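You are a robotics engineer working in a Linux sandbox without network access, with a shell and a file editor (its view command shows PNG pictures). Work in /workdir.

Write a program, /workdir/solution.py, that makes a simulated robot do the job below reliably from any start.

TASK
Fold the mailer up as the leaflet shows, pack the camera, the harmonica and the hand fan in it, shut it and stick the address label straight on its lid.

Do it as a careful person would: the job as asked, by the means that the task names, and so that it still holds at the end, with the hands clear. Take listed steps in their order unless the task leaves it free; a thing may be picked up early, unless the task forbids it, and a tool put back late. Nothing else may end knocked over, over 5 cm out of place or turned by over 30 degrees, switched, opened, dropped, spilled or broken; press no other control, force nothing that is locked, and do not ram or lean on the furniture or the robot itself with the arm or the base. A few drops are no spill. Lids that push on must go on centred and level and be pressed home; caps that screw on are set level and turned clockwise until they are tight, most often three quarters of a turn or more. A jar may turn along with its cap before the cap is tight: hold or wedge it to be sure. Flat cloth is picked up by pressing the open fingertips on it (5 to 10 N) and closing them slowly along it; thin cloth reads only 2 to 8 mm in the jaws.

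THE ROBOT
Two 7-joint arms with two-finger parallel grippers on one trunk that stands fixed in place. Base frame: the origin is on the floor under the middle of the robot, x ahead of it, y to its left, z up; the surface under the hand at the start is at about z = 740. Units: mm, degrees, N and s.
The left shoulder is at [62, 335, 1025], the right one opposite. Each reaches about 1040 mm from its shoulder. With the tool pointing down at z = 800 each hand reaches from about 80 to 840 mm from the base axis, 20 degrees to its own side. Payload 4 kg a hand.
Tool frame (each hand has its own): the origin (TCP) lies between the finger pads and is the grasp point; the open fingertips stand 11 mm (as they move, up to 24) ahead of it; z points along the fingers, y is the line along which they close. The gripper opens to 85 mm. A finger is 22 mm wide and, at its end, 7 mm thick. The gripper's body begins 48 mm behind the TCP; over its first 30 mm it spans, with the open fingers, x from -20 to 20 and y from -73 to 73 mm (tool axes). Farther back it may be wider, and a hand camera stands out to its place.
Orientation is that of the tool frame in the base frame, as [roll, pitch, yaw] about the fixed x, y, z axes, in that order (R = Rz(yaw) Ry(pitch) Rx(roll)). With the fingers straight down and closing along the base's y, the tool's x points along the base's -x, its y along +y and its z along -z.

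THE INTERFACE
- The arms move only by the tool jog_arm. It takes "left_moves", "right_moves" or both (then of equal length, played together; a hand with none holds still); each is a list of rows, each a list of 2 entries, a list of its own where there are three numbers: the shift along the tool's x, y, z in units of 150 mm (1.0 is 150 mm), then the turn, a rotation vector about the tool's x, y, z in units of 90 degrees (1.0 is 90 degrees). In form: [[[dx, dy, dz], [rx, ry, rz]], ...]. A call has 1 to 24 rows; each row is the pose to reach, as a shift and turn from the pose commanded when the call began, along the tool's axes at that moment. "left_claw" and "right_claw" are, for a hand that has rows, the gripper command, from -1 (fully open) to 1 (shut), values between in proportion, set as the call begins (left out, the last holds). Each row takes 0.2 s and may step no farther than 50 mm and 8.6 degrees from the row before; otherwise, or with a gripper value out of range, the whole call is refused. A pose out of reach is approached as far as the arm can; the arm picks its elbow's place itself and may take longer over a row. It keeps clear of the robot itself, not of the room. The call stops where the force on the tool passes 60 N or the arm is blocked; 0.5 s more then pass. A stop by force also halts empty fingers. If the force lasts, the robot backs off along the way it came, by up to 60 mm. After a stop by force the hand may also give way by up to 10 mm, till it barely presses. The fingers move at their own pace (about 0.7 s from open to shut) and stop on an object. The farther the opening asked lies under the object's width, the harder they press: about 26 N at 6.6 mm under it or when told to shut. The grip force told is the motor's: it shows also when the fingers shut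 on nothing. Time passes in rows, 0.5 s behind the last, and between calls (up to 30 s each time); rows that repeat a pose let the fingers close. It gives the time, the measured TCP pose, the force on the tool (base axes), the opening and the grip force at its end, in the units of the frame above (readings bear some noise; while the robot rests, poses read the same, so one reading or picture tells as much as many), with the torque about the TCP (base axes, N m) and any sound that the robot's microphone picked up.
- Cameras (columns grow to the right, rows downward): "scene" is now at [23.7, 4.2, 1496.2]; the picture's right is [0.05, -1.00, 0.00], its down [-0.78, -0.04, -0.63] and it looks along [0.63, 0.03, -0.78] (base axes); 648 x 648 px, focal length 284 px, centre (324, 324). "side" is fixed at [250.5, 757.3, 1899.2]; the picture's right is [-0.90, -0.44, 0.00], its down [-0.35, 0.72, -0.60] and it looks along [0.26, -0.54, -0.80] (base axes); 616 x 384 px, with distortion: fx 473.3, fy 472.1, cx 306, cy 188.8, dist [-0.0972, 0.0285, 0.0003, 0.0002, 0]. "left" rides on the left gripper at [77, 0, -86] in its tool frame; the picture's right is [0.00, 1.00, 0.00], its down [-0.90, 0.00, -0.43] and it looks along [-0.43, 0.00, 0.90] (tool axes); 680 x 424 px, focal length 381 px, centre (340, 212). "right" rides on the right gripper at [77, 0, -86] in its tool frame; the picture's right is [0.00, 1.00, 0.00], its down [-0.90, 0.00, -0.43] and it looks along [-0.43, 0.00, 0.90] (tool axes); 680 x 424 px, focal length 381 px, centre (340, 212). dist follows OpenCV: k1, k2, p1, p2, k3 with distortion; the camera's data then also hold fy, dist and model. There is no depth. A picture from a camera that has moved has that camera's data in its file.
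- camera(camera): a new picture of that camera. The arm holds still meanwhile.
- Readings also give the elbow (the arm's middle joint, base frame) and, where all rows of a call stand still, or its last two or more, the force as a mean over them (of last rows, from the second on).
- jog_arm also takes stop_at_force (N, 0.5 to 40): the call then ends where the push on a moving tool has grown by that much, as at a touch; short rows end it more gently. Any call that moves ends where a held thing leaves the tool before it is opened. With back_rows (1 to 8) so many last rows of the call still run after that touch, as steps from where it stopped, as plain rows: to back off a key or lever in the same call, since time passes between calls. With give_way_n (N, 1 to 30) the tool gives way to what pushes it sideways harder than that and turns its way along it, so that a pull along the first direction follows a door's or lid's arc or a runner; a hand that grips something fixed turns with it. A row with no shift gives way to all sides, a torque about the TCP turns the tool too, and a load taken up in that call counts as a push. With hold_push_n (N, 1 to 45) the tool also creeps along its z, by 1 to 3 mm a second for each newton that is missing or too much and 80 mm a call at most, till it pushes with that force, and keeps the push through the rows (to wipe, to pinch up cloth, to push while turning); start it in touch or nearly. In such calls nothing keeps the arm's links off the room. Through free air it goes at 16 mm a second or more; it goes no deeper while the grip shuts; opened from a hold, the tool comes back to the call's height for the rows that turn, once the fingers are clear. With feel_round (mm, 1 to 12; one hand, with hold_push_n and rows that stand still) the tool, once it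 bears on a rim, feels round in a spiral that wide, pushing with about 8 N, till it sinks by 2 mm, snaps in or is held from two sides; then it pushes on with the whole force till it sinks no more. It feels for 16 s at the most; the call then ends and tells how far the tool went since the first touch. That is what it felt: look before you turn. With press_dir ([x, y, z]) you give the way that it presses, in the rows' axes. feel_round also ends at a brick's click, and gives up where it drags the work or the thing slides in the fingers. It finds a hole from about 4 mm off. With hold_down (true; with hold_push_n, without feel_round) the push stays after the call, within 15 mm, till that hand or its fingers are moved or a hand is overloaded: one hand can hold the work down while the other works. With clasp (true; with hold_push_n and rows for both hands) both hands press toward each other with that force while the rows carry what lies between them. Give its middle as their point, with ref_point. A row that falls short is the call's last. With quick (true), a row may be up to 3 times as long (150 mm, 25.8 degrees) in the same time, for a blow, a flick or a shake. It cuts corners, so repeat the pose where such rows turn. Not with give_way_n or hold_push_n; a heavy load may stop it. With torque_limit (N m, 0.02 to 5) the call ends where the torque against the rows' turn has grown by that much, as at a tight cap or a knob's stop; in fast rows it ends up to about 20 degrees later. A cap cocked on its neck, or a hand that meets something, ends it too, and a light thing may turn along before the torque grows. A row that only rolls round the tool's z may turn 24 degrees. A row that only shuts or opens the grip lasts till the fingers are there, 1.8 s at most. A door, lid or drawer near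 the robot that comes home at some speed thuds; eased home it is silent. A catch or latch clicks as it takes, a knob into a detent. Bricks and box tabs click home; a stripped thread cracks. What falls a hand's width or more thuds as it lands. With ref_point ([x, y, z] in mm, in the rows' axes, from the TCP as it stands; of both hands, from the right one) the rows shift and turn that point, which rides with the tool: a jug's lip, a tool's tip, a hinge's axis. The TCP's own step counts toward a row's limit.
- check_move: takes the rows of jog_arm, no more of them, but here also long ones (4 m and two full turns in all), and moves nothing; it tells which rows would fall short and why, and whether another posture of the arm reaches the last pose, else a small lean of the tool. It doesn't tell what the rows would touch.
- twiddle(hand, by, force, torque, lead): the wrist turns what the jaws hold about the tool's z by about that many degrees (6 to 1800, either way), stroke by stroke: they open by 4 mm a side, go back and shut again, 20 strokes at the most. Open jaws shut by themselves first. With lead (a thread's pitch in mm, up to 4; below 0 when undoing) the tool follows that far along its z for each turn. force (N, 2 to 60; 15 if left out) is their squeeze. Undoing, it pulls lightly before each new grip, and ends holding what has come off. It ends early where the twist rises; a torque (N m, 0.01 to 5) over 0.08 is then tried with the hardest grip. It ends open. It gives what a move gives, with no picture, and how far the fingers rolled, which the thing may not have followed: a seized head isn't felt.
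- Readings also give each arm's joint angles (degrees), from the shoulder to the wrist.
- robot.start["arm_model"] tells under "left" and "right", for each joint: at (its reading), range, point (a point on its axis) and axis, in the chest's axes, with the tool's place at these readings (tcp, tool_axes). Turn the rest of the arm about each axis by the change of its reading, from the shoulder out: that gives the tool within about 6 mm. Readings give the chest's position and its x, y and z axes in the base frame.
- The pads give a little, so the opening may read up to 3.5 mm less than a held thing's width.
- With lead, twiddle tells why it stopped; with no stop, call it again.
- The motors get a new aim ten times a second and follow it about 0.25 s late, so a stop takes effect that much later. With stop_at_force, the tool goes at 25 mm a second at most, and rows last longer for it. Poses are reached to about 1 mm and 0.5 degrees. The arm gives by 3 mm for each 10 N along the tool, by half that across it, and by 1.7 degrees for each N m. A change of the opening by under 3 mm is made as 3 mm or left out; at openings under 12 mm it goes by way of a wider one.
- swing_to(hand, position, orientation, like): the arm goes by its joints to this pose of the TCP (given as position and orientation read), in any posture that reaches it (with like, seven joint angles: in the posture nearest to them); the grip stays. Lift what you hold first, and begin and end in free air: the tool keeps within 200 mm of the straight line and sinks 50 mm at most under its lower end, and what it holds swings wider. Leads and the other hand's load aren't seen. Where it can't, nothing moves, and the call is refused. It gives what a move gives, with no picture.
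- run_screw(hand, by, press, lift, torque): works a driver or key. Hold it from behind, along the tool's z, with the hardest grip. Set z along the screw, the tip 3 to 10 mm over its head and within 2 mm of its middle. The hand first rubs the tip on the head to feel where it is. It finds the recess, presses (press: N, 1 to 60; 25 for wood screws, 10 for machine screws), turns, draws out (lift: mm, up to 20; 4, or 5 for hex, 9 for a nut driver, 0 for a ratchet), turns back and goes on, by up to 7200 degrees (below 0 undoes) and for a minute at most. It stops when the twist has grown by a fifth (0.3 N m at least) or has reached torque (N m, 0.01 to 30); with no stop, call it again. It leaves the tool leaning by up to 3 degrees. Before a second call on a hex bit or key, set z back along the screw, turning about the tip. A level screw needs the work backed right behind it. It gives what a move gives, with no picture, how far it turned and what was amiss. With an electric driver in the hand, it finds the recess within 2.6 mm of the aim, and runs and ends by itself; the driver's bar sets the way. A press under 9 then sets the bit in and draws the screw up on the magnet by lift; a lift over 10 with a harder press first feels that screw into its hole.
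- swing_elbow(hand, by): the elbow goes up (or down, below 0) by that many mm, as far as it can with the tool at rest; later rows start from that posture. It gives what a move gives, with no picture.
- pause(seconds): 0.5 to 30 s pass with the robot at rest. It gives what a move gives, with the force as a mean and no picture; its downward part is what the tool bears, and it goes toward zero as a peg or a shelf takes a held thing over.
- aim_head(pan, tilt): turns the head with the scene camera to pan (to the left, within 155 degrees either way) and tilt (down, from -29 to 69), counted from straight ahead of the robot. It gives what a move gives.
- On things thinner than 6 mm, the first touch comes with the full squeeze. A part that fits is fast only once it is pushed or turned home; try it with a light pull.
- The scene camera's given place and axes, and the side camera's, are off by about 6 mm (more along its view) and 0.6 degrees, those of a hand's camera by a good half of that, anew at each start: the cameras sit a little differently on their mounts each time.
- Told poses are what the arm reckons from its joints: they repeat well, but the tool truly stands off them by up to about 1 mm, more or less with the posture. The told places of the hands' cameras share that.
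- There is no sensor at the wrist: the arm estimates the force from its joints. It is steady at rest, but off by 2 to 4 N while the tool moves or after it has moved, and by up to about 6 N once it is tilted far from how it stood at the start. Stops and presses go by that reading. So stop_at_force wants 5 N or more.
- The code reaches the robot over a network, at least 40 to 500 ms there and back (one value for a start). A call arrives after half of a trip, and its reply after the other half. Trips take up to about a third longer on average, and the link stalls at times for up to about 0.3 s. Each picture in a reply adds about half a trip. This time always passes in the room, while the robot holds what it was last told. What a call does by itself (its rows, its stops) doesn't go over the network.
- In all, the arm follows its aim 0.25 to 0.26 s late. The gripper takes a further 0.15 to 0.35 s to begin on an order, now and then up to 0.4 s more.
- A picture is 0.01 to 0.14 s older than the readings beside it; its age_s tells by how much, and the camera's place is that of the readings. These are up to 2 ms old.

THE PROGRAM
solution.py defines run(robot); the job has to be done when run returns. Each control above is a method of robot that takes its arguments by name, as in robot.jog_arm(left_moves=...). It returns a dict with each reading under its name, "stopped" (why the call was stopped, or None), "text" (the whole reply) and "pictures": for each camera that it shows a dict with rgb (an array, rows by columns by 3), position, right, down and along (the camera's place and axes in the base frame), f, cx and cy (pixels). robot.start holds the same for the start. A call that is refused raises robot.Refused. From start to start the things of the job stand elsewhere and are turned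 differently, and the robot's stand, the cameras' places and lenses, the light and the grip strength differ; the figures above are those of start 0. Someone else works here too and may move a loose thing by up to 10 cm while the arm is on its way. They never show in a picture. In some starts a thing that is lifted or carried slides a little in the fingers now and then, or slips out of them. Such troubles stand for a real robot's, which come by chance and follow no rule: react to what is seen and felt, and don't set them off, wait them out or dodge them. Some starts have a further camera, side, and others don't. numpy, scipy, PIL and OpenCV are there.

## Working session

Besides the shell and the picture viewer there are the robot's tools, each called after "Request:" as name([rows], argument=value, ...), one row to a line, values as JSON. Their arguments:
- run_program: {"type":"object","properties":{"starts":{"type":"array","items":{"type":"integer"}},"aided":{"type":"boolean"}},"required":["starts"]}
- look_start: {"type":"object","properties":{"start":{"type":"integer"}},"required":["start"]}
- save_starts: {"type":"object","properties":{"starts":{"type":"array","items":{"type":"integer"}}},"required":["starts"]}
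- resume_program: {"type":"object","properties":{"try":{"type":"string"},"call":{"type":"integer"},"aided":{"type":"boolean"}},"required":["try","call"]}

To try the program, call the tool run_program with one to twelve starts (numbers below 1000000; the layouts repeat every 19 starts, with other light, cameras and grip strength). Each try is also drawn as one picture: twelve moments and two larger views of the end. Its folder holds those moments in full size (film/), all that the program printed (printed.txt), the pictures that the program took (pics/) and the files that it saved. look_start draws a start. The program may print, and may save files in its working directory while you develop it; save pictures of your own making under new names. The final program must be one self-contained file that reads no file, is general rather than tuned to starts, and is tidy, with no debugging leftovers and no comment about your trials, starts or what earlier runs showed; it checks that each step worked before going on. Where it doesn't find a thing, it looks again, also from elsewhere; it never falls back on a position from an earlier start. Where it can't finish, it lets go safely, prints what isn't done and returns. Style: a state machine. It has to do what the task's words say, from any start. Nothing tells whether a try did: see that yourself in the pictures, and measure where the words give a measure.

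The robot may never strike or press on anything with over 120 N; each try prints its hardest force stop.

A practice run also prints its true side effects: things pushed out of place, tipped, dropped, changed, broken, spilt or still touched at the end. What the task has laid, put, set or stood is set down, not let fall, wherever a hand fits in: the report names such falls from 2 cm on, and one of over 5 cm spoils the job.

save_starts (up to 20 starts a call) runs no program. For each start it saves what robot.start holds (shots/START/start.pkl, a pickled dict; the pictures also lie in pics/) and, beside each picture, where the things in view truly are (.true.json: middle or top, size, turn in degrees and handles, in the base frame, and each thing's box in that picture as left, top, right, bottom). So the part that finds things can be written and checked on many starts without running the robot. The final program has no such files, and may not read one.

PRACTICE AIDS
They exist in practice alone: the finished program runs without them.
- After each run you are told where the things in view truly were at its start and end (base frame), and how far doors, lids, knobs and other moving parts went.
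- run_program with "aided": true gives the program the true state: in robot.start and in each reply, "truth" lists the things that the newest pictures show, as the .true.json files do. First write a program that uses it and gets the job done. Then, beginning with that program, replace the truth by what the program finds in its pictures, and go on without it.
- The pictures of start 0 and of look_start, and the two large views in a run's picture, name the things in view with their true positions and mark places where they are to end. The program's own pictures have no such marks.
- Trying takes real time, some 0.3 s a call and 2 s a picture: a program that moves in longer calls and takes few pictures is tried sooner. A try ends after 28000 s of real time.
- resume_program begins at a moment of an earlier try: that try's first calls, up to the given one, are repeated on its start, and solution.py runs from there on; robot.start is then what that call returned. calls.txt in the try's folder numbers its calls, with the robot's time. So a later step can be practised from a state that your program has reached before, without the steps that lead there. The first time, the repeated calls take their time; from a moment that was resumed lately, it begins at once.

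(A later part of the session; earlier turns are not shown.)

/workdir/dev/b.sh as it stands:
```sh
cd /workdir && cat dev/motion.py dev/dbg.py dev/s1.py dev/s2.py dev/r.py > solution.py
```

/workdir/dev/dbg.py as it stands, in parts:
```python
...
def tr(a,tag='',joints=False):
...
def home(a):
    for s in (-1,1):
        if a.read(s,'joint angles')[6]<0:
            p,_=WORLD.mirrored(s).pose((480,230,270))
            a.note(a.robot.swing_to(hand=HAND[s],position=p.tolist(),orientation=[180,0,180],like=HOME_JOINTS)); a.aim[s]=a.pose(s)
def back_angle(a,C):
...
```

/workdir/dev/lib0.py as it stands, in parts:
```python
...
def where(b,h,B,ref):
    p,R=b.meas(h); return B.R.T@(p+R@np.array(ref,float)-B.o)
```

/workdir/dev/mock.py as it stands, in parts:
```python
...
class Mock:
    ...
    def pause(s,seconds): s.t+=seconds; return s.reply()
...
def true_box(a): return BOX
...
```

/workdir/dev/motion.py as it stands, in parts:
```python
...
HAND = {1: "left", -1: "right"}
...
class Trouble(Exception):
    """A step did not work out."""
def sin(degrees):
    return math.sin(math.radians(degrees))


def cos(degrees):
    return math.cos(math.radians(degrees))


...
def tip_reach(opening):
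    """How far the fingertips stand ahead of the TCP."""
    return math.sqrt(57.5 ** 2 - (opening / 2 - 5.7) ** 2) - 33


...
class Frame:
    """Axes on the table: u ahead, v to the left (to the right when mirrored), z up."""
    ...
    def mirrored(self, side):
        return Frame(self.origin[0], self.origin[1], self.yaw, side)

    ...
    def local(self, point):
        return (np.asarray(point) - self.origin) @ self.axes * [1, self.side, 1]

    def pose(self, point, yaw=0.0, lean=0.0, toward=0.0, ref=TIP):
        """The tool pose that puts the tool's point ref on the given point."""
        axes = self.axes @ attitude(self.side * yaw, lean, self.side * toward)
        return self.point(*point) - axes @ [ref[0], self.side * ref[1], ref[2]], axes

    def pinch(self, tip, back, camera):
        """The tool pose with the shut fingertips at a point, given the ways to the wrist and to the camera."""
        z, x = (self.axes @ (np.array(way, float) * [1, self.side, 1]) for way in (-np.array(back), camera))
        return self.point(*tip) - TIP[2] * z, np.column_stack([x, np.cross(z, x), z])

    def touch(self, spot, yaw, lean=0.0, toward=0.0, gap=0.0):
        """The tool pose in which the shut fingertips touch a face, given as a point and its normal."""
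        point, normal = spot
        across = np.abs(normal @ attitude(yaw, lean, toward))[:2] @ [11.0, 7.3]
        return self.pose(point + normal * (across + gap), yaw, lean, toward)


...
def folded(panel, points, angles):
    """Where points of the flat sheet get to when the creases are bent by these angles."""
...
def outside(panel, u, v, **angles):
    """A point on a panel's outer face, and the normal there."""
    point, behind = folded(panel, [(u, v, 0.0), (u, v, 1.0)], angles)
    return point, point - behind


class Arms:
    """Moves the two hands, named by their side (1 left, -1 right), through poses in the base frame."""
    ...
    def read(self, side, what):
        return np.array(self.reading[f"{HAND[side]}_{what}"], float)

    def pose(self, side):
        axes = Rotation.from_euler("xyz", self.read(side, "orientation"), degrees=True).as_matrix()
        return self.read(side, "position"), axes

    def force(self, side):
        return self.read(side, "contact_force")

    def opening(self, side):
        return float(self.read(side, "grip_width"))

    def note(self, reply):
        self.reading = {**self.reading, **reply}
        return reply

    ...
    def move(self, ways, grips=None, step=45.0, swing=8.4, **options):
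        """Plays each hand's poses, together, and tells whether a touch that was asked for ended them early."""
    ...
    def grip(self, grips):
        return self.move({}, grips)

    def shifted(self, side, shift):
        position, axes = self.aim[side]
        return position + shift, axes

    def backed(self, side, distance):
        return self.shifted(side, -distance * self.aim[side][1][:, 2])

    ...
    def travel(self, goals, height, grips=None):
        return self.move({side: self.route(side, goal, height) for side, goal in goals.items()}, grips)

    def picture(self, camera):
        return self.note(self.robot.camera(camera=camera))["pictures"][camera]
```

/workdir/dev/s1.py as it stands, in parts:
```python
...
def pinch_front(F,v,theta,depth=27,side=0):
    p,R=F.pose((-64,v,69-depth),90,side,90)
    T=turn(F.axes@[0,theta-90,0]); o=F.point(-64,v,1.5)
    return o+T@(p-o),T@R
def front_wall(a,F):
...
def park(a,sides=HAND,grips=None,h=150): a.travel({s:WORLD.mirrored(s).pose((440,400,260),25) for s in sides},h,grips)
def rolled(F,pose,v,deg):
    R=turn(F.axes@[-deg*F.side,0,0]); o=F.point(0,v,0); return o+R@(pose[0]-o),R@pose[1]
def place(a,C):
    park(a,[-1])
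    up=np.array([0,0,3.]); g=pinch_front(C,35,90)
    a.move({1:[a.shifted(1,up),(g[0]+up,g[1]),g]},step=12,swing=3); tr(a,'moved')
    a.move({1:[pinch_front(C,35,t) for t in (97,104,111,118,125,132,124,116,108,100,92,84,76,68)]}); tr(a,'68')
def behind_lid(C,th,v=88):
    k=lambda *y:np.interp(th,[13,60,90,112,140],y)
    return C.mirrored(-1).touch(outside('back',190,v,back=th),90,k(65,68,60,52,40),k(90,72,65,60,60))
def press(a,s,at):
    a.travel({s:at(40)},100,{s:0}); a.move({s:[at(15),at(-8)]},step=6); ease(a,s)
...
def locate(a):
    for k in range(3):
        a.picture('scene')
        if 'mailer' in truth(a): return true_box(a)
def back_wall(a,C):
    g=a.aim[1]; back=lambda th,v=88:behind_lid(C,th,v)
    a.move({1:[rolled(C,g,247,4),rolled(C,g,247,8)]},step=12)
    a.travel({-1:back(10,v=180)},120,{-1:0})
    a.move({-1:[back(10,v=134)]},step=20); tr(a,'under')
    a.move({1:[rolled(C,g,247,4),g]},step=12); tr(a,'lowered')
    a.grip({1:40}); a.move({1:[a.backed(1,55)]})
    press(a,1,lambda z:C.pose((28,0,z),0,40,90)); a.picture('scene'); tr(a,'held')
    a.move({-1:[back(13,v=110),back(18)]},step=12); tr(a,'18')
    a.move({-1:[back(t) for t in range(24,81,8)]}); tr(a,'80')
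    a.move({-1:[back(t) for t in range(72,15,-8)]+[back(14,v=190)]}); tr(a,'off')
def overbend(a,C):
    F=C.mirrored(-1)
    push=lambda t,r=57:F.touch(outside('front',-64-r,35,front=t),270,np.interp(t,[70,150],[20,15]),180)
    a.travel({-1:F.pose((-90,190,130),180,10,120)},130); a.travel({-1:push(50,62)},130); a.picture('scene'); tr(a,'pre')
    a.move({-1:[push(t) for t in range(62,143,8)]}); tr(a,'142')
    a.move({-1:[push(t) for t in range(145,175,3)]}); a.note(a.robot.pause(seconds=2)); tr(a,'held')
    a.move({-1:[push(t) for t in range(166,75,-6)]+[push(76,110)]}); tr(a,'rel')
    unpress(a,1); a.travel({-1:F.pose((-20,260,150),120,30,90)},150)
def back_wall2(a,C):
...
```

Request:
resume_program(try="030_start18", call=100, aided=true)

```text
start 18: the program ran to its end; ended at 251 s after 22 calls; force stops 0; side effects: return box lid is still touched; return box flap is still touched; return box right dust is still touched; picture: runs/033_start18/film.png
truly, at the start (base frame, mm): mailer middle [478.0, 45.0, 741.0], turned -92.0 degrees; camera middle [452.0, -350.0, 750.0], turned 123.0 degrees; mailer inside top [482.0, 45.0, 743.0], turned -92.0 degrees; harmonica middle [566.0, -276.0, 749.0], turned -61.0 degrees; hand fan middle [787.0, -295.0, 748.0], turned 117.0 degrees; address label middle [469.0, 398.0, 815.0], turned -85.0 degrees; mailer left wall top middle [485.0, 220.0, 741.0], turned to 0.0 degrees (shut 90.0, open 0.0); mailer left outer wall middle [484.0, 183.0, 741.0], turned to 0.0 degrees (shut 90.0, open 0.0); mailer left inner wall middle [487.0, 258.0, 741.0], turned to 0.0 degrees (shut 90.0, open 0.0); mailer right inner wall middle [470.0, -168.0, 741.0], turned to 0.0 degrees (shut 90.0, open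 0.0); mailer left back ear middle [580.0, 170.0, 741.0], turned to 0.0 degrees (shut 90.0, open 0.0); mailer right wall top middle [471.0, -131.0, 741.0], turned to 0.0 degrees (shut 90.0, open 0.0); mailer left front ear middle [386.0, 177.0, 741.0], turned to -0.0 degrees (shut 90.0, open 0.0); label feeder middle [507.0, 401.0, 777.0], turned -85.0 degrees; mailer right outer wall middle [473.0, -93.0, 741.0], turned to 0.0 degrees (shut 90.0, open 0.0); mailer back wall middle [577.0, 41.0, 741.0], turned to -0.0 degrees (shut 90.0, open 0.0)
truly, at the end (base frame, mm): mailer middle [477.0, 36.0, 742.0], turned -86.0 degrees; camera middle [452.0, -350.0, 750.0], turned 123.0 degrees; mailer inside top [481.0, 36.0, 744.0], turned -86.0 degrees; harmonica middle [569.0, -282.0, 749.0], turned -63.0 degrees; hand fan middle [787.0, -295.0, 748.0], turned 117.0 degrees; address label middle [469.0, 398.0, 815.0], turned -85.0 degrees; mailer right lid wing middle [541.0, -79.0, 873.0], turned to 3.6 degrees (shut 90.0, open 0.0); mailer tuck flap middle [521.0, 38.0, 965.0], turned to 1.4 degrees (shut 90.0, open 0.0); mailer left inner wall middle [468.0, 153.0, 821.0], turned to 37.9 degrees (shut 90.0, open 0.0); mailer lid middle [534.0, 39.0, 873.0], turned to 9.6 degrees (shut 90.0, open 0.0); mailer left lid wing middle [529.0, 157.0, 875.0], turned to -6.4 degrees (shut 90.0, open 0.0); mailer left wall top middle [466.0, 182.0, 799.0], turned to 57.0 degrees (shut 90.0, open 0.0); mailer left front ear middle [435.0, 133.0, 775.0], turned to 89.2 degrees (shut 90.0, open 0.0); mailer left outer wall middle [468.0, 161.0, 769.0], turned to 49.7 degrees (shut 90.0, open 0.0); mailer left back ear middle [506.0, 140.0, 777.0], turned to 85.5 degrees (shut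 90.0, open 0.0); mailer right back ear middle [522.0, -70.0, 776.0], turned to 71.8 degrees (shut 90.0, open 0.0)
truly, parts that move: mailer left wall top turns from 90 (shut) to 0 (open) degrees: 0 at the start, -1.1 to 98.3 on the way, 57 at the end; mailer left outer wall turns from 90 (shut) to 0 (open) degrees: 0 at the start, 0 to 90.4 on the way, 49.7 at the end; mailer left inner wall turns from 90 (shut) to 0 (open) degrees: 0 at the start, -2.8 to 71.6 on the way, 37.9 at the end; mailer right inner wall turns from 90 (shut) to 0 (open) degrees: 0 at the start, 0 to 0 on the way, 0 at the end; mailer left back ear turns from 90 (shut) to 0 (open) degrees: 0 at the start, 0 to 90 on the way, 85.5 at the end; mailer right wall top turns from 90 (shut) to 0 (open) degrees: 0 at the start, 0 to 0 on the way, 0 at the end; mailer left front ear turns from 90 (shut) to 0 (open) degrees: -0 at the start, -0 to 95.3 on the way, 89.2 at the end; mailer right outer wall turns from 90 (shut) to 0 (open) degrees: 0 at the start, 0 to 0 on the way, 0 at the end
before t220 Lbear=72 M[489,27,785]y4t18 Rbear=72 Rwing=2 bwall=83 FL[-2,1,-1] FR[-2,-4,-1]
under t222 Lbear=72 Lfear=92 M[489,27,785]y4t18 Rbear=72 Rwing=2 FL[-3,2,-1] FR[-3,-4,-1]
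down t224 Lbear=74 Lfear=92 Lin=9 Lout=27 Ltop=10 M[473,34,743]y4t1 Rwing=2 lid=13 FL[1,0,4] FR[0,-6,6]
90 t227 Lbear=89 Lfear=92 Lin=-3 Lout=71 Lwing=-18 M[486,5,751]y15t6 Rbear=72 Rwing=17 lid=18 FL[-7,29,-4] FR[5,-30,7] right OFF 20mm 2deg
turned t231 Lbear=89 Lfear=92 Lin=4 Lout=84 Ltop=5 Lwing=-7 M[474,33,742]y5t0 Rbear=72 Rwing=5 lid=10 FL[-1,3,-2] FR[-1,-3,2]
opened t233 Lbear=90 Lfear=92 Lin=7 Lout=90 Ltop=8 Lwing=-6 M[473,34,742]y4t0 Rbear=72 Rwing=5 lid=12 FL[-1,3,-3] FR[1,-3,1]
over t237 Lbear=90 Lfear=92 Lin=20 Lout=90 Ltop=68 Lwing=-6 M[473,34,742]y5t0 Rwing=5 fwall=91 lid=10 FL[2,0,3] FR[-1,-3,0]
b15 W49/49 t238 Lbear=90 Lfear=92 Lin=18 Lout=90 Ltop=86 Lwing=-6 M[473,34,742]y5t0 Rwing=5 fwall=91 lid=10 FL[0,0,3] FR[-2,-3,1]
b28 W45/45 t240 Lbear=90 Lfear=92 Lin=18 Lout=89 Ltop=98 Lwing=-6 M[473,34,742]y5t0 Rwing=5 fwall=91 lid=10 FL[1,-1,1] FR[-2,-2,0]
b40 W39/39 t241 Lbear=90 Lfear=92 Lin=28 Lout=89 Ltop=98 Lwing=-6 M[474,34,741]y5t0 Rwing=5 fwall=91 lid=10 FL[0,-2,2] FR[-2,-1,0]
b52 W33/34 t242 Lbear=90 Lfear=91 Lin=40 Lout=90 Ltop=98 Lwing=-6 M[474,34,742]y4t0 Rwing=5 fwall=91 lid=10 FL[-1,-3,3] FR[-1,-2,1]
b62 W27/28 t243 Lbear=90 Lfear=91 Lin=50 Lout=89 Ltop=98 Lwing=-6 M[474,35,742]y4t0 Rwing=4 fwall=91 lid=10 FL[0,-3,2] FR[-2,-2,2]
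b72 W21/22 t244 Lbear=90 Lfear=91 Lin=61 Lout=89 Ltop=98 Lwing=-6 M[474,36,742]y4t0 Rwing=4 fwall=91 lid=10 FL[-1,-1,2] FR[-1,-1,2]
b80 W17/20 t246 Lbear=90 Lfear=90 Lin=65 Lout=89 Ltop=97 Lwing=-6 M[474,36,742]y4t0 Rwing=4 fwall=91 lid=10 FL[0,-2,1] FR[-1,-1,3]
shut 18.8 t247 Lbear=90 Lfear=90 Lin=72 Lout=89 Ltop=92 Lwing=-6 M[474,37,742]y4t0 Rwing=4 fwall=91 lid=10 FL[2,-3,2] FR[-1,-1,2]
open t249 Lbear=89 Lfear=90 Lin=59 Lout=89 Ltop=89 Lwing=-6 M[475,35,742]y4t0 Rwing=4 fwall=91 lid=10 FL[0,0,0] FR[0,-2,1]
up t251 Lbear=86 Lfear=89 Lin=38 Lout=50 Ltop=57 Lwing=-6 M[477,36,742]y4t0 Rbear=72 Rwing=4 lid=10 FL[-1,2,-2] FR[0,-3,1]
```

```bash
cd /workdir && tail -12 runs/033_start18/calls.txt; cat > dev/r.py <<'E'
def run(robot):
    a=Arms(robot); F=Frame(474,35,4); s=1; U=-20
    at=lambda z,W:F.pose((U,105.5-W,z),0,8,180,(0,-W/2,tip_reach(W)))
    tr(a,'0'); print(F.local(a.aim[1][0]))
    a.move({s:[at(46,27)]},step=1); tr(a,'up')
    for W in (22,18,14):
        a.move({s:[at(46,W)]},{s:W},step=1); tr(a,f'W{W}/{a.opening(s):.0f}')
    a.move({s:[F.pose((U,99.7,46),0,8,180)]},{s:0},step=2); tr(a,f'shut {a.opening(s)}'); a.picture('left')
    for z in (42,38,34,30):
        a.move({s:[F.pose((U,99.7,z),0,8,180)]},step=2); tr(a,f'z{z} {a.opening(s)}')
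    a.move({s:[F.pose((U,99.7,38),0,8,180)]},{s:40}); tr(a,'open'); a.move({s:[a.backed(s,110)]}); a.picture(HAND[s]); tr(a,'up')
E
sh dev/b.sh
```

```text
111 236.9 s camera
112 238.5 s jog_arm
113 239.6 s jog_arm
114 240.7 s jog_arm
115 241.7 s jog_arm
116 243.1 s jog_arm
117 244.5 s jog_arm
118 245.9 s jog_arm
119 247.4 s jog_arm
120 249.3 s jog_arm
121 250.8 s jog_arm
122 251.0 s camera
```

Request:
resume_program(try="033_start18", call=116, aided=true)

```text
start 18: the program ran to its end; ended at 260 s after 13 calls; force stops 0; side effects: return box lid is still touched; return box flap is still touched; return box right dust is still touched; picture: runs/034_start18/film.png
truly, at the start (base frame, mm): mailer middle [478.0, 45.0, 741.0], turned -92.0 degrees; camera middle [452.0, -350.0, 750.0], turned 123.0 degrees; mailer inside top [482.0, 45.0, 743.0], turned -92.0 degrees; harmonica middle [566.0, -276.0, 749.0], turned -61.0 degrees; hand fan middle [787.0, -295.0, 748.0], turned 117.0 degrees; address label middle [469.0, 398.0, 815.0], turned -85.0 degrees; mailer left wall top middle [485.0, 220.0, 741.0], turned to 0.0 degrees (shut 90.0, open 0.0); mailer left outer wall middle [484.0, 183.0, 741.0], turned to 0.0 degrees (shut 90.0, open 0.0); mailer left inner wall middle [487.0, 258.0, 741.0], turned to 0.0 degrees (shut 90.0, open 0.0); mailer right inner wall middle [470.0, -168.0, 741.0], turned to 0.0 degrees (shut 90.0, open 0.0); mailer left back ear middle [580.0, 170.0, 741.0], turned to 0.0 degrees (shut 90.0, open 0.0); mailer right wall top middle [471.0, -131.0, 741.0], turned to 0.0 degrees (shut 90.0, open 0.0); mailer left front ear middle [386.0, 177.0, 741.0], turned to -0.0 degrees (shut 90.0, open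 0.0); label feeder middle [507.0, 401.0, 777.0], turned -85.0 degrees; mailer right outer wall middle [473.0, -93.0, 741.0], turned to 0.0 degrees (shut 90.0, open 0.0); mailer back wall middle [577.0, 41.0, 741.0], turned to -0.0 degrees (shut 90.0, open 0.0)
truly, at the end (base frame, mm): mailer middle [476.0, 35.0, 742.0], turned -86.0 degrees; camera middle [452.0, -350.0, 750.0], turned 123.0 degrees; mailer inside top [480.0, 35.0, 743.0], turned -86.0 degrees; harmonica middle [569.0, -282.0, 749.0], turned -63.0 degrees; hand fan middle [787.0, -295.0, 748.0], turned 117.0 degrees; address label middle [469.0, 398.0, 815.0], turned -85.0 degrees; mailer right lid wing middle [541.0, -79.0, 873.0], turned to 3.3 degrees (shut 90.0, open 0.0); mailer tuck flap middle [521.0, 38.0, 965.0], turned to 1.4 degrees (shut 90.0, open 0.0); mailer left inner wall middle [468.0, 152.0, 820.0], turned to 39.6 degrees (shut 90.0, open 0.0); mailer lid middle [534.0, 39.0, 873.0], turned to 9.8 degrees (shut 90.0, open 0.0); mailer left lid wing middle [529.0, 157.0, 874.0], turned to -6.4 degrees (shut 90.0, open 0.0); mailer left wall top middle [466.0, 182.0, 798.0], turned to 57.5 degrees (shut 90.0, open 0.0); mailer left front ear middle [435.0, 132.0, 775.0], turned to 89.4 degrees (shut 90.0, open 0.0); mailer left outer wall middle [467.0, 161.0, 769.0], turned to 49.6 degrees (shut 90.0, open 0.0); mailer left back ear middle [505.0, 140.0, 776.0], turned to 85.2 degrees (shut 90.0, open 0.0); mailer right back ear middle [522.0, -71.0, 776.0], turned to 71.8 degrees (shut 90.0, open 0.0)
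truly, parts that move: mailer left wall top turns from 90 (shut) to 0 (open) degrees: 0 at the start, -1.1 to 98.3 on the way, 57.5 at the end; mailer left outer wall turns from 90 (shut) to 0 (open) degrees: 0 at the start, 0 to 90.4 on the way, 49.6 at the end; mailer left inner wall turns from 90 (shut) to 0 (open) degrees: 0 at the start, -2.8 to 69.8 on the way, 39.6 at the end; mailer right inner wall turns from 90 (shut) to 0 (open) degrees: 0 at the start, 0 to 0 on the way, 0 at the end; mailer left back ear turns from 90 (shut) to 0 (open) degrees: 0 at the start, 0 to 90 on the way, 85.2 at the end; mailer right wall top turns from 90 (shut) to 0 (open) degrees: 0 at the start, 0 to 0 on the way, 0 at the end; mailer left front ear turns from 90 (shut) to 0 (open) degrees: -0 at the start, -0 to 95.3 on the way, 89.4 at the end; mailer right outer wall turns from 90 (shut) to 0 (open) degrees: 0 at the start, 0 to 0 on the way, 0 at the end
0 t243 Lbear=90 Lfear=91 Lin=50 Lout=89 Ltop=98 Lwing=-6 M[474,35,742]y4t0 Rwing=4 fwall=91 lid=10 FL[0,-3,2] FR[-2,-2,2]
[-18.04155325  91.7820917   64.1       ]
up t245 Lbear=90 Lfear=90 Lin=47 Lout=89 Ltop=97 Lwing=-6 M[472,37,743]y5t1 Rwing=4 fwall=91 lid=10 FL[2,0,-3] FR[-2,-1,2]
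W22/21 t248 Lbear=90 Lfear=90 Lin=58 Lout=89 Ltop=98 Lwing=-6 M[472,35,742]y5t0 Rwing=4 fwall=91 lid=10 FL[1,1,0] FR[-2,0,3]
W18/18 t249 Lbear=90 Lfear=90 Lin=62 Lout=89 Ltop=98 Lwing=-6 M[473,36,742]y4t0 Rwing=4 fwall=91 lid=11 FL[1,-1,-1] FR[-1,-1,3]
W14/18 t251 Lbear=90 Lfear=90 Lin=65 Lout=89 Ltop=97 Lwing=-6 M[473,37,742]y4t0 Rwing=4 fwall=91 lid=11 FL[1,-3,-1] FR[-2,-1,3]
shut 16.8 t252 Lbear=90 Lfear=90 Lin=69 Lout=89 Ltop=94 Lwing=-6 M[473,37,742]y4t1 Rwing=4 fwall=91 lid=11 FL[1,-3,0] FR[-2,0,2]
z42 16.8 t254 Lbear=90 Lfear=90 Lin=70 Lout=89 Ltop=94 Lwing=-6 M[473,36,742]y4t0 Rwing=4 fwall=91 lid=11 FL[1,-1,6] FR[-2,1,1]
z38 16.8 t255 Lbear=90 Lfear=90 Lin=70 Lout=89 Ltop=94 Lwing=-6 M[473,36,741]y4t0 Rwing=4 fwall=91 lid=11 FL[1,1,17] FR[-2,1,1]
z34 16.8 t256 Lbear=90 Lfear=90 Lin=70 Lout=89 Ltop=94 Lwing=-6 M[473,36,741]y4t0 Rwing=4 fwall=91 lid=11 FL[-1,2,26] FR[-1,1,0]
z30 16.8 t257 Lbear=90 Lfear=90 Lin=70 Lout=89 Ltop=94 Lwing=-6 M[473,36,741]y4t0 Rwing=4 fwall=91 lid=11 FL[-3,3,34] FR[-2,1,0]
open t258 Lbear=90 Lfear=90 Lin=60 Lout=89 Ltop=93 Lwing=-6 M[475,35,742]y4t0 Rwing=3 fwall=91 lid=11 FL[0,-1,0] FR[-1,-2,0]
up t260 Lbear=85 Lfear=89 Lin=40 Lout=50 Ltop=58 Lwing=-6 M[476,35,742]y4t0 Rbear=72 Rwing=3 lid=10 FL[0,1,-1] FR[-1,-2,0]
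```

```bash
cd /workdir && cat > dev/r.py <<'E'
def run(robot):
    a=Arms(robot); F=Frame(474,35,4); s=1; U=-20
    def at(W,al,d=29,dz=0):
        lean=math.hypot(8,al); toward=180+math.degrees(math.atan2(al,8))
        return F.pose((U,105,70+dz),0,lean,toward,(0,W/2,tip_reach(W)-d))
    tr(a,'0')
    a.move({s:[at(39,15)]},{s:39},step=3,swing=3); tr(a,'lean')
    for W in (33,27):
        a.move({s:[at(W,15)]},{s:W},step=2); tr(a,f'W{W}/{a.opening(s):.0f}')
    a.move({s:[at(23,15)]},{s:0},step=2); tr(a,f'shut {a.opening(s)}')
    for al in (10,5,0):
        a.move({s:[at(max(10,a.opening(s)-3),al)]},step=2,swing=2); tr(a,f'al{al} {a.opening(s)}')
    for al in (8,16):
        a.move({s:[at(10+al*.5,al)]},step=2,swing=2); tr(a,f'al{al} {a.opening(s)}')
    a.move({s:[at(10,0)]},step=2,swing=3); tr(a,f'al0 {a.opening(s)}')
    a.grip({s:40}); tr(a,'open'); a.move({s:[a.backed(s,110)]}); a.picture(HAND[s]); tr(a,'up')
E
sh dev/b.sh
```

```text
(no output)
```

Request:
resume_program(try="033_start18", call=115, aided=true)

```text
start 18: the program ran to its end; ended at 261 s after 13 calls; force stops 0; side effects: return box lid is still touched; return box flap is still touched; return box right dust is still touched; picture: runs/035_start18/film.png
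truly, at the start (base frame, mm): mailer middle [478.0, 45.0, 741.0], turned -92.0 degrees; camera middle [452.0, -350.0, 750.0], turned 123.0 degrees; mailer inside top [482.0, 45.0, 743.0], turned -92.0 degrees; harmonica middle [566.0, -276.0, 749.0], turned -61.0 degrees; hand fan middle [787.0, -295.0, 748.0], turned 117.0 degrees; address label middle [469.0, 398.0, 815.0], turned -85.0 degrees; mailer left wall top middle [485.0, 220.0, 741.0], turned to 0.0 degrees (shut 90.0, open 0.0); mailer left outer wall middle [484.0, 183.0, 741.0], turned to 0.0 degrees (shut 90.0, open 0.0); mailer left inner wall middle [487.0, 258.0, 741.0], turned to 0.0 degrees (shut 90.0, open 0.0); mailer right inner wall middle [470.0, -168.0, 741.0], turned to 0.0 degrees (shut 90.0, open 0.0); mailer left back ear middle [580.0, 170.0, 741.0], turned to 0.0 degrees (shut 90.0, open 0.0); mailer right wall top middle [471.0, -131.0, 741.0], turned to 0.0 degrees (shut 90.0, open 0.0); mailer left front ear middle [386.0, 177.0, 741.0], turned to -0.0 degrees (shut 90.0, open 0.0); label feeder middle [507.0, 401.0, 777.0], turned -85.0 degrees; mailer right outer wall middle [473.0, -93.0, 741.0], turned to 0.0 degrees (shut 90.0, open 0.0); mailer back wall middle [577.0, 41.0, 741.0], turned to -0.0 degrees (shut 90.0, open 0.0)
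truly, at the end (base frame, mm): mailer middle [475.0, 35.0, 742.0], turned -86.0 degrees; camera middle [452.0, -350.0, 750.0], turned 123.0 degrees; mailer inside top [479.0, 36.0, 743.0], turned -86.0 degrees; harmonica middle [569.0, -282.0, 749.0], turned -63.0 degrees; hand fan middle [787.0, -295.0, 748.0], turned 117.0 degrees; address label middle [469.0, 398.0, 815.0], turned -85.0 degrees; mailer right lid wing middle [541.0, -79.0, 873.0], turned to 3.8 degrees (shut 90.0, open 0.0); mailer tuck flap middle [520.0, 38.0, 965.0], turned to 1.3 degrees (shut 90.0, open 0.0); mailer lid middle [533.0, 39.0, 873.0], turned to 10.3 degrees (shut 90.0, open 0.0); mailer left lid wing middle [527.0, 157.0, 874.0], turned to -6.3 degrees (shut 90.0, open 0.0); mailer left inner wall middle [466.0, 147.0, 811.0], turned to 64.1 degrees (shut 90.0, open 0.0); mailer left wall top middle [463.0, 181.0, 799.0], turned to 51.4 degrees (shut 90.0, open 0.0); mailer left front ear middle [433.0, 132.0, 775.0], turned to 89.4 degrees (shut 90.0, open 0.0); mailer left outer wall middle [465.0, 160.0, 769.0], turned to 50.7 degrees (shut 90.0, open 0.0); mailer left back ear middle [503.0, 140.0, 777.0], turned to 85.0 degrees (shut 90.0, open 0.0); mailer right back ear middle [521.0, -71.0, 776.0], turned to 71.8 degrees (shut 90.0, open 0.0)
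truly, parts that move: mailer left wall top turns from 90 (shut) to 0 (open) degrees: 0 at the start, -1.1 to 98.3 on the way, 51.4 at the end; mailer left outer wall turns from 90 (shut) to 0 (open) degrees: 0 at the start, 0 to 90.4 on the way, 50.7 at the end; mailer left inner wall turns from 90 (shut) to 0 (open) degrees: 0 at the start, -2.8 to 119.8 on the way, 64.1 at the end; mailer right inner wall turns from 90 (shut) to 0 (open) degrees: 0 at the start, 0 to 0 on the way, 0 at the end; mailer left back ear turns from 90 (shut) to 0 (open) degrees: 0 at the start, 0 to 90 on the way, 85 at the end; mailer right wall top turns from 90 (shut) to 0 (open) degrees: 0 at the start, 0 to 0 on the way, 0 at the end; mailer left front ear turns from 90 (shut) to 0 (open) degrees: -0 at the start, -0 to 95.3 on the way, 89.4 at the end; mailer right outer wall turns from 90 (shut) to 0 (open) degrees: 0 at the start, 0 to 0 on the way, 0 at the end
0 t242 Lbear=90 Lfear=91 Lin=40 Lout=90 Ltop=98 Lwing=-6 M[474,34,742]y4t0 Rwing=5 fwall=91 lid=10 FL[-1,-3,3] FR[-1,-2,1]
lean t243 Lbear=90 Lfear=91 Lin=53 Lout=89 Ltop=98 Lwing=-6 M[474,35,742]y4t0 Rwing=4 fwall=91 lid=10 FL[0,0,3] FR[0,-1,1]
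W33/34 t244 Lbear=90 Lfear=91 Lin=60 Lout=89 Ltop=98 Lwing=-6 M[475,35,742]y4t0 Rwing=4 fwall=91 lid=10 FL[0,-2,0] FR[-1,-3,2]
W27/30 t246 Lbear=90 Lfear=90 Lin=65 Lout=89 Ltop=97 Lwing=-6 M[475,36,742]y4t0 Rwing=4 fwall=91 lid=10 FL[0,-1,0] FR[-1,-2,1]
shut 16.0 t248 Lbear=90 Lfear=90 Lin=110 Lout=90 Ltop=70 Lwing=-6 M[475,35,742]y4t0 Rwing=4 fwall=91 lid=10 FL[0,1,3] FR[0,-2,1]
al10 13.6 t249 Lbear=90 Lfear=90 Lin=119 Lout=90 Ltop=61 Lwing=-6 M[474,36,742]y4t0 Rwing=4 fwall=91 lid=10 FL[0,-2,0] FR[-1,-1,0]
al5 10.4 t251 Lbear=90 Lfear=90 Lin=120 Lout=90 Ltop=60 Lwing=-6 M[474,37,743]y4t1 Rwing=4 fwall=91 lid=10 FL[-2,0,0] FR[-1,-2,2]
al0 9.2 t252 Lbear=90 Lfear=90 Lin=120 Lout=90 Ltop=60 Lwing=-6 M[474,36,742]y4t0 Rwing=4 fwall=91 lid=10 FL[0,-2,-2] FR[-1,0,2]
al8 12.0 t253 Lbear=90 Lfear=90 Lin=111 Lout=90 Ltop=69 Lwing=-6 M[474,36,743]y5t1 Rwing=4 fwall=91 lid=10 FL[0,-1,0] FR[0,-4,1]
al16 16.4 t255 Lbear=90 Lfear=90 Lin=100 Lout=90 Ltop=80 Lwing=-6 M[475,36,743]y5t1 Rwing=4 fwall=91 lid=10 FL[-2,1,4] FR[0,-3,0] heard: click, click
al0 9.2 t257 Lbear=90 Lfear=90 Lin=112 Lout=90 Ltop=68 Lwing=-6 M[474,36,743]y4t1 Rwing=4 fwall=91 lid=10 FL[-1,-1,-1] FR[-2,-3,4]
open t259 Lbear=89 Lfear=90 Lin=84 Lout=88 Ltop=67 Lwing=-6 M[474,36,742]y4t0 Rwing=4 fwall=91 lid=10 FL[-1,-2,-1] FR[-2,-1,3]
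up t260 Lbear=85 Lfear=89 Lin=64 Lout=51 Ltop=51 Lwing=-6 M[475,35,742]y4t0 Rbear=72 Rwing=4 lid=10 FL[0,1,-1] FR[-1,-1,3]
```

```bash
cd /workdir && cat > dev/clear.py <<'E'
"""hand vs mailer clearance (offline)"""
import numpy as np,math,cv2
exec(open('/workdir/dev/motion.py').read())
OUT={'front':[(-131.5,-100),(-64,-100),(-64,100),(-131.5,100)],'back':[(64,-100),(133,-100),(133,100),(64,100)],
'lid':[(133,-92.4),(257.3,-92.4),(257.3,92.4),(133,92.4)],'flap':[(257.3,-87.5),(305,-87.5),(320,-70),(320,70),(305,87.5),(257.3,87.5)],
'front_ear':[(-67,100),(-131,100),(-128.5,136),(-115,160.3),(-67,160.3)],'back_ear':[(67,100),(131,100),(128.5,136),(115,160.3),(67,160.3)],
'wing':[(135,92.4),(137,101),(149,122),(160,133),(188.5,152.4),(230,152.4),(251,92.4)],
'outer':[(-65.5,103.2),(65.5,103.2),(65.5,172.3),(-65.5,172.3)],'inner':[(-58.4,179.2),(58.4,179.2),(58.4,246.5),(-58.4,246.5)]}
def grid(poly,st=4):
    p=np.array(poly,np.float32); lo,hi=p.min(0),p.max(0)
    g=[(u,v) for u in np.linspace(lo[0],hi[0],int((hi[0]-lo[0])/st)+2) for v in np.linspace(lo[1],hi[1],int((hi[1]-lo[1])/st)+2) if cv2.pointPolygonTest(p,(float(u),float(v)),True)>-1]
    return np.c_[np.array(g),np.full(len(g),1.5)]
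GR={k:grid(v) for k,v in OUT.items()}
def sdf(P,W):
    """approximate signed distance of tool-frame points to the hand"""
    t=tip_reach(W); x,y,z=np.abs(P[:,0]),np.abs(P[:,1]),P[:,2]
    zs=[-78,-64,-48,t-50,t-34,t-18,t]
    hw=np.interp(z,zs,[58+W*.17,62+W*.13,50+W*.27,W/2+32-W/12,W/2+20,W/2+7.3,W/2+7.3]); hx=np.interp(z,zs,[20,20,20,14,13,11,11])
    inner=np.interp(z,[-48.1,-48,t-37.5,t],[-99,4,W/2,W/2])
    def box(*d):
        d=np.array(d); return np.linalg.norm(np.maximum(d,0),axis=0)+np.minimum(d.max(0),0)
    f=box(x-hx,np.maximum((y-hw)*.85,inner-y),np.maximum(z-t,-80-z))
    b=box(np.hypot(x,y)-np.where(z>-140,37,46),np.maximum(z+50,-320-z))
    c=box(np.abs(P[:,0]-77.5)-22.5,y-21,np.abs(z+97.5)-17.5)
    w=box(np.abs(P[:,0]-55)-30,y-45,np.abs(z+175)-25)
    return np.min([f,b,c,w],0)
def clearance(F,pose,W,angles,lim=10,skip=()):
    o={}
    for k,g in GR.items():
        for m in ((1,-1) if k in ('front_ear','back_ear','wing','outer','inner') else (1,)):
            an=dict(angles) if m==1 else {**angles,**{n[2:]:v for n,v in angles.items() if n.startswith('o_')}}
            Q=folded(k,g,an)*[1,m*F.side,1]@F.axes.T+F.origin
            d=sdf((Q-pose[0])@pose[1],W).min(); n=('' if m==1 else 'o_')+k
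            if d<lim and n not in skip: o[n]=round(d)
    return o
E
python3 - <<'P'
exec(open('/workdir/dev/clear.py').read())
F=Frame(480,30,0,-1)
for e in range(0,151,15):
    p=F.touch(outside('back_ear',102,144,back=72,back_ear=e),0,55,88,0)
    print(e,clearance(F,p,0,dict(back=66,front=90,back_ear=e,wing=11,front_ear=-42),15))
P
```

```text
0 {'back_ear': -3}
15 {'back_ear': -2}
30 {'back_ear': -1}
45 {'back_ear': -1}
60 {'back_ear': 0}
75 {'back_ear': 1}
90 {'back_ear': 2}
105 {'back_ear': 3}
120 {'back_ear': 4}
135 {'back_ear': 5}
150 {'back_ear': 6, 'wing': 10}
```

```bash
cd /workdir && cat > dev/s2.py <<'E'
def hold_front(a,box,s,theta=90,lean=15):
    H=box.mirrored(s)
    a.travel({s:pinch_front(H,55,theta,-10,lean)},110,{s:40}); a.move({s:[pinch_front(H,55,theta,27,lean)]},step=15); a.grip({s:0})
    a.move({s:[pinch_front(H,55,90,27,lean)]},step=12,swing=5)
def let_go(a,s,W=45):
    a.grip({s:W}); a.move({s:[a.backed(s,70)]})
def ears(a,F,thb):
    s=F.side
    back=lambda e,gap=0:F.touch(outside('back_ear',102,144,back=thb,back_ear=e),0,55,np.interp(e,[60,150],[88,112]),gap)
    front=lambda e:F.touch(outside('front_ear',-102,144,front=90,front_ear=e),0,15,90)
    p=back(0,18); pre=(p[0]-45*p[1][:,2],p[1])
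    a.travel({s:pre},150,{s:0}); a.move({s:[p]},step=20)
    a.move({s:[back(e) for e in range(0,151,10)]}); a.picture('scene'); tr(a,'back ear 150')
    a.move({s:[back(e) for e in range(138,50,-12)]+[back(54,25)]})
    a.travel({s:front(-60)},100)
    a.move({s:[front(e) for e in range(-50,171,11)]}); a.note(a.robot.pause(seconds=2))
    a.move({s:[front(e) for e in range(160,60,-10)]}); a.move({s:[a.shifted(s,[0,0,70])]}); a.picture(HAND[s]); tr(a,'ears')
def behind_side(F,t,yaw=90,U=-20):
    return F.touch(outside('inner',U*t/90,225,outer=t),yaw,np.interp(t,[35,55,90],[56,58,30]),np.interp(t,[40,90],[90,105]))
def raise_side(a,F,pivot):
    s=F.side; g=a.aim[-s]; H=F.mirrored(-s)
    roll=np.degrees(np.arcsin(118/(pivot+247))); end=(pivot+247)*cos(roll)-pivot
    rolls=[rolled(H,g,pivot,roll*k) for k in (.25,.5,.75,1)]
    a.travel({s:F.pose((0,end+50,140),90,55,90)},150,{s:0}); a.move({-s:rolls},step=15,swing=4)
    a.move({s:[F.pose((0,end+22,76),90,55,90),F.pose((0,end-22,60),90,55,90)]},step=20); a.picture('scene'); tr(a,'under')
    a.move({-s:rolls[-2::-1]+[g],s:[behind_side(F,35)]},step=8,swing=3); tr(a,'down')
    a.move({s:[behind_side(F,t) for t in range(40,91,5)]}); a.note(a.robot.pause(seconds=1)); tr(a,'90')
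    a.move({s:[behind_side(F,t) for t in range(82,33,-8)]}); a.move({s:[a.backed(s,60)]}); tr(a,'raised')
def pinch_lid(H,depth=26,**angles):
    d=np.array([cos(55),sin(55),0]); tip=np.array([254,90,1.5])-depth*d
    p,b,c=folded('lid',[tip,tip+d,tip+[d[1],-d[0],0]],angles)
    return H.pinch(p,b-p,c-p)
def hold_lid(a,H,thb):
    s=H.side
    a.travel({s:pinch_lid(H,-25,back=thb)},200,{s:60}); a.move({s:[pinch_lid(H,back=thb)]},step=15); a.grip({s:0})
    a.move({s:[pinch_lid(H,back=thb+(90-thb)*k,lid=-14*k) for k in np.linspace(0,1,7)]}); a.picture('scene'); tr(a,f'lid up {a.opening(s)}')
    for _ in range(4):
        if a.force(s)[2]>9: break
        a.move({s:[a.shifted(s,[0,0,-2])]})
    tr(a,f'pressed {_}')
def roll_in(a,F):
    s=F.side; U=-20
    p=behind_side(F,33); a.travel({s:(p[0]-50*p[1][:,2],p[1])},150,{s:0}); a.move({s:[p]},step=25)
    a.move({s:[behind_side(F,t) for t in range(40,91,5)]+[behind_side(F,90,y) for y in range(82,-1,-8)]}); a.picture('scene'); tr(a,'90')
    def over(b,W=56):
        spot,n=outside('inner',U,179.2+np.interp(b,[0,90],[49,46]),outer=91,top=b/2,inner=b/2)
        return F.pose(spot,0,np.interp(b,[20,60],[17,8]),np.interp(b,[20,60],[115,180]),(0,-W/2-7.3,tip_reach(W)))
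    a.grip({s:56})
    a.move({s:[over(b) for b in range(30,91,10)]},step=8); tr(a,'over')
    for b,out in ((14,112),(28,107),(40,105.5),(52,105.5)):
        r=np.interp(b,[0,90],[42,33]); v=96.3-r*cos(b)-1.5*sin(b); z=70.6-r*sin(b)+1.5*cos(b); W=out-v
        a.move({s:[F.pose((U,v,z+1.5),0,8,180,(0,-W/2,tip_reach(W)))]},{s:W},step=4)
        if a.force(s)[2]>20: tr(a,b); raise Trouble('jam')
    tr(a,'b52')
    def at(W,al):
        return F.pose((U,105,70),0,math.hypot(8,al),180+math.degrees(math.atan2(al,8)),(0,W/2,tip_reach(W)-29))
    a.move({s:[at(39,15)]},{s:39},step=3,swing=3); a.move({s:[at(29,15)]},{s:29},step=2)
    a.move({s:[at(19,15)]},{s:0},step=2); tr(a,f'shut {a.opening(s)}')
    a.move({s:[at(10,0)]},step=2,swing=3); tr(a,f'al0 {a.opening(s)}')
    a.move({s:[at(17,16)]},step=2,swing=3); tr(a,f'al16 {a.opening(s)}')
    a.move({s:[at(21,25)]},step=2,swing=3); tr(a,f'al25 {a.opening(s)}')
    a.grip({s:40}); a.move({s:[a.backed(s,70)]}); a.picture(HAND[s]); tr(a,'up')
E
python3 - <<'P'
s=open('/workdir/dev/s1.py').read()
s=s.replace("""    a.move({-1:[back(13,v=110),back(18)]},step=12); tr(a,'18')
    a.move({-1:[back(t) for t in range(24,81,8)]}); tr(a,'80')
    a.move({-1:[back(t) for t in range(72,15,-8)]+[back(14,v=190)]}); tr(a,'off')""","""    a.move({-1:[back(t,np.interp(t,[10,40,88],[130,122,110])) for t in range(16,89,8)]}); tr(a,'88')
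    a.move({-1:[back(t,120) for t in range(80,15,-8)]+[back(14,v=190)]}); tr(a,'off')""")
s=s.replace("def behind_lid(C,th,v=88):","def behind_lid(C,th,v=88,r=126):").replace("outside('back',190,v,back=th)","outside('back',64+r,v,back=th)")
s=s.replace("""    back=lambda th,v=88:behind_lid(C,th,v)
    press(a,1,lambda z:C.pose((-5,182""","""    back=lambda th,v=88:behind_lid(C,th,v,np.interp(th,[20,100],[138,118]))
    press(a,1,lambda z:C.pose((-5,182""")
for t in ('above','eased','6','46','off','again','64','moved','68','under','lowered'): s=s.replace(f"; tr(a,'{t}')\n","\n",1)
open('/workdir/dev/s1.py','w').write(s)
open('/workdir/dev/r.py','w').write('''def run(robot):
    a=Arms(robot); box=true_box(a); home(a)
    front_wall(a,box)
    C=Frame(480,36,0)
    place(a,C); back_wall(a,C); C=locate(a); overbend(a,C); back_wall2(a,C)
    park(a,h=200); C=locate(a); tr(a,'parked')
    thb=back_angle(a,C)
    hold_front(a,C,-1); ears(a,C,thb); raise_side(a,C,247)
    park(a,[1]); let_go(a,-1); park(a,[-1]); C=locate(a); tr(a,'swap')
    hold_front(a,C,1); ears(a,C.mirrored(-1),thb); raise_side(a,C.mirrored(-1),104)
    hold_lid(a,C.mirrored(-1),thb-4); let_go(a,1)
    roll_in(a,C)
    hold_front(a,C,1,lean=30)
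    H=C.mirrored(-1); a.move({-1:[pinch_lid(H,back=90,lid=l) for l in (-20,-28,-36,-44,-50,-42,-34,-26,-20)]}); let_go(a,-1,60); tr(a,'lid back')
    roll_in(a,H)
    let_go(a,1); park(a,h=200); locate(a); tr(a,'end')
''')
P
sh dev/b.sh; python3 dev/mock.py 480,36,0
```

```text
   !! {'right body low': 0}
   !! {'right body low': 0}
pinched; 0.0
   !! {'left wrist straight': 2}
   !! {'left wrist straight': 3}
   !! {'left body low': 5}
   !! {'left body low': 5}
held; 88; off; pre; 142; held; rel; held2; 20; 100; 146; done; parked; back ear 150; ears; under; down; 90; raised; swap;    !! {'right wrist straight': 2}
back ear 150;    !! {'right wrist straight': 6}
ears; under; down; 90; raised; lid up 0.0; pressed 3; 90; over; b52; shut 0.0; al0 0.0; al16 0.0; al25 0.0; up; lid back; 90; over; b52; shut 0.0; al0 0.0; al16 0.0;    !! {'hands': 13}
al25 0.0;    !! {'hands': 13}
   !! {'hands': 15}
up;    !! {'hands': 19}
   !! {'hands': 19}
   !! {'hands': 19}
end; t 277.5999999999998
```

```bash
cd /workdir && python3 - <<'P'
s=open('dev/s2.py').read()
s=s.replace("H=box.mirrored(s)\n    a.travel({s:pinch_front(H,55","H=box.mirrored(s); v=55-(lean-15)*.3\n    a.travel({s:pinch_front(H,55").replace("pinch_front(H,55,","pinch_front(H,v,")
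open('dev/s2.py','w').write(s)
P
sed -i 's/lean=30/lean=38/' dev/r.py; sh dev/b.sh; python3 dev/mock.py 480,36,0 | tail -4
```

```text
back ear 150;    !! {'right wrist straight': 6}
ears; under; down; 90; raised; lid up 0.0; pressed 3; 90; over; b52; shut 0.0; al0 0.0; al16 0.0; al25 0.0; up; lid back; 90; over; b52; shut 0.0; al0 0.0; al16 0.0;    !! {'hands': 20}
al25 0.0;    !! {'hands': 20}
up; end; t 277.79999999999984
```

Request:
run_program(starts=[18], aided=true)

```text
start 18: the program crashed; ended at 294 s after 146 calls; force stops 0; side effects: none; picture: runs/036_start18/film.png
truly, at the start (base frame, mm): mailer middle [478.0, 45.0, 741.0], turned -92.0 degrees; camera middle [452.0, -350.0, 750.0], turned 123.0 degrees; mailer inside top [482.0, 45.0, 743.0], turned -92.0 degrees; harmonica middle [566.0, -276.0, 749.0], turned -61.0 degrees; hand fan middle [787.0, -295.0, 748.0], turned 117.0 degrees; address label middle [469.0, 398.0, 815.0], turned -85.0 degrees; mailer left wall top middle [485.0, 220.0, 741.0], turned to 0.0 degrees (shut 90.0, open 0.0); mailer left outer wall middle [484.0, 183.0, 741.0], turned to 0.0 degrees (shut 90.0, open 0.0); mailer left inner wall middle [487.0, 258.0, 741.0], turned to 0.0 degrees (shut 90.0, open 0.0); mailer right inner wall middle [470.0, -168.0, 741.0], turned to 0.0 degrees (shut 90.0, open 0.0); mailer left back ear middle [580.0, 170.0, 741.0], turned to 0.0 degrees (shut 90.0, open 0.0); mailer right wall top middle [471.0, -131.0, 741.0], turned to 0.0 degrees (shut 90.0, open 0.0); mailer left front ear middle [386.0, 177.0, 741.0], turned to -0.0 degrees (shut 90.0, open 0.0); label feeder middle [507.0, 401.0, 777.0], turned -85.0 degrees; mailer right outer wall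 middle [473.0, -93.0, 741.0], turned to 0.0 degrees (shut 90.0, open 0.0); mailer back wall middle [577.0, 41.0, 741.0], turned to -0.0 degrees (shut 90.0, open 0.0)
truly, at the end (base frame, mm): mailer middle [503.0, -22.0, 742.0], turned -77.0 degrees; camera middle [452.0, -350.0, 750.0], turned 123.0 degrees; mailer inside top [507.0, -21.0, 743.0], turned -77.0 degrees; harmonica middle [566.0, -276.0, 749.0], turned -61.0 degrees; hand fan middle [787.0, -295.0, 748.0], turned 117.0 degrees; address label middle [468.0, 399.0, 815.0], turned -86.0 degrees; mailer left front ear middle [447.0, 65.0, 775.0], turned to 94.7 degrees (shut 90.0, open 0.0); mailer left wall top middle [466.0, 139.0, 780.0], turned to -0.0 degrees (shut 90.0, open 0.0); mailer left outer wall middle [473.0, 108.0, 760.0], turned to 31.6 degrees (shut 90.0, open 0.0); mailer left inner wall middle [458.0, 170.0, 799.0], turned to 0.3 degrees (shut 90.0, open 0.0); mailer front wall middle [441.0, -36.0, 776.0], turned to 90.1 degrees (shut 90.0, open 0.0); mailer left back ear middle [569.0, 126.0, 742.0], turned to 1.2 degrees (shut 90.0, open 0.0); mailer back wall middle [599.0, 1.0, 742.0], turned to 0.2 degrees (shut 90.0, open 0.0); mailer lid middle [693.0, 23.0, 742.0], turned to -0.3 degrees (shut 90.0, open 0.0); mailer right lid wing middle [720.0, -88.0, 756.0], turned to 34.9 degrees (shut 90.0, open 0.0); mailer right back ear middle [627.0, -125.0, 742.0], turned to 1.2 degrees (shut 90.0, open 0.0)
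truly, parts that move: mailer left wall top turns from 90 (shut) to 0 (open) degrees: 0 at the start, -1 to 6.4 on the way, -0 at the end; mailer left outer wall turns from 90 (shut) to 0 (open) degrees: 0 at the start, 0 to 85.5 on the way, 31.6 at the end; mailer left inner wall turns from 90 (shut) to 0 (open) degrees: 0 at the start, 0 to 5.6 on the way, 0.3 at the end; mailer right inner wall turns from 90 (shut) to 0 (open) degrees: 0 at the start, 0 to 5.6 on the way, 1.3 at the end; mailer left back ear turns from 90 (shut) to 0 (open) degrees: 0 at the start, 0 to 12.8 on the way, 1.2 at the end; mailer right wall top turns from 90 (shut) to 0 (open) degrees: 0 at the start, 0 to 6.4 on the way, 1.2 at the end; mailer left front ear turns from 90 (shut) to 0 (open) degrees: -0 at the start, -78.3 to 169 on the way, 94.7 at the end; mailer right outer wall turns from 90 (shut) to 0 (open) degrees: 0 at the start, 0 to 85.4 on the way, 40.7 at the end
92,46,741]y6t0 Rfear=-42 fwall=90 FL[-2,0,0] FR[-1,-1,2]
swap t184 Lfear=95 Lout=41 M[492,46,741]y6t0 Rfear=-42 FL[0,1,-1] FR[-1,1,1]
back ear 150 t201 Lfear=95 Lout=41 M[492,46,742]y6t0 Rfear=-42 fwall=90 FL[-1,1,0] FR[0,-2,0]
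ears t218 Lfear=95 Lout=41 M[492,46,742]y6t0 Rfear=94 fwall=90 FL[-1,0,-1] FR[-1,0,2]
under t227 Lfear=95 Lout=41 M[492,54,779]y6t20 Rfear=94 fwall=92 FL[-1,0,0] FR[-2,-2,1]
down t230 Lfear=95 Lout=41 M[492,46,742]y6t0 Rfear=94 Rin=6 Rout=29 Rtop=6 fwall=90 FL[0,3,4] FR[-1,-3,1]
90 t234 Lfear=95 Lout=41 M[492,47,742]y6t0 Rfear=94 Rin=5 Rout=85 Rtop=5 fwall=90 FL[-1,2,3] FR[0,-1,-1]
raised t238 Lfear=95 Lout=41 M[492,47,742]y6t0 Rfear=94 Rout=42 fwall=90 FL[-1,2,3] FR[1,-3,1]
lid up 0.0 t246 Lfear=95 Lout=41 M[492,47,742]y6t0 Rfear=94 fwall=90 FL[-1,2,3] FR[-2,-1,1]
pressed 3 t250 Lfear=95 Lout=41 M[492,47,742]y6t0 Rfear=94 Rout=42 fwall=90 FL[-1,2,2] FR[-1,-3,1]
90 t261 Lfear=95 Lout=42 M[506,-25,742]y15t0 Rfear=94 Rout=41 FL[-2,3,-1] FR[-1,-3,1]
over t267 Lfear=95 Lout=37 M[506,-25,742]y15t0 Rfear=94 Rout=41 fwall=90 FL[-2,2,0] FR[-1,-2,0]
b52 t272 Lfear=95 Lout=25 M[506,-25,742]y15t0 Rfear=94 Rout=41 fwall=90 FL[-2,0,1] FR[-1,-2,0]
shut 0.0 t276 Lfear=95 Lout=25 M[505,-24,742]y14t0 Rfear=94 Rout=41 fwall=90 FL[-1,-1,-1] FR[-1,-2,0]
al0 0.0 t278 Lfear=95 Lout=27 M[504,-23,741]y14t0 Rfear=94 Rout=41 fwall=90 FL[-1,0,0] FR[-1,-2,0]
al16 0.0 t280 Lfear=95 Lout=26 M[504,-22,741]y13t0 Rfear=94 fwall=90 FL[0,1,-1] FR[-1,-2,0]
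al25 0.0 t281 Lfear=95 Lout=25 M[503,-22,741]y13t0 Rfear=94 fwall=90 FL[-1,1,-1] FR[-2,-2,0]
up t284 Lfear=95 Lout=32 M[503,-22,742]y13t0 Rfear=94 fwall=90 FL[0,0,-1] FR[0,-3,1]
SHORT ['right hand out of reach, approached as far as the arm can: row 5 (row 5: joint 4 at its end (1 is at the shoulder); short by 15.0 mm and 7.0 degrees)']
Traceback (most recent call last):
  File "solution.py", line 408, in run
    H=C.mirrored(-1); a.move({-1:[pinch_lid(H,back=90,lid=l) for l in (-20,-28,-36,-44,-50,-42,-34,-26,-20)]}); let_go(a,-1,60); tr(a,'lid back')
                      ~~~~~~^^^^^^^^^^^^^^^^^^^^^^^^^^^^^^^^^^^^^^^^^^^^^^^^^^^^^^^^^^^^^^^^^^^^^^^^^^^^^^^^^^
  File "solution.py", line 180, in move
    raise Trouble("a hand could not reach its pose")
<run_path>.Trouble: a hand could not reach its pose
```

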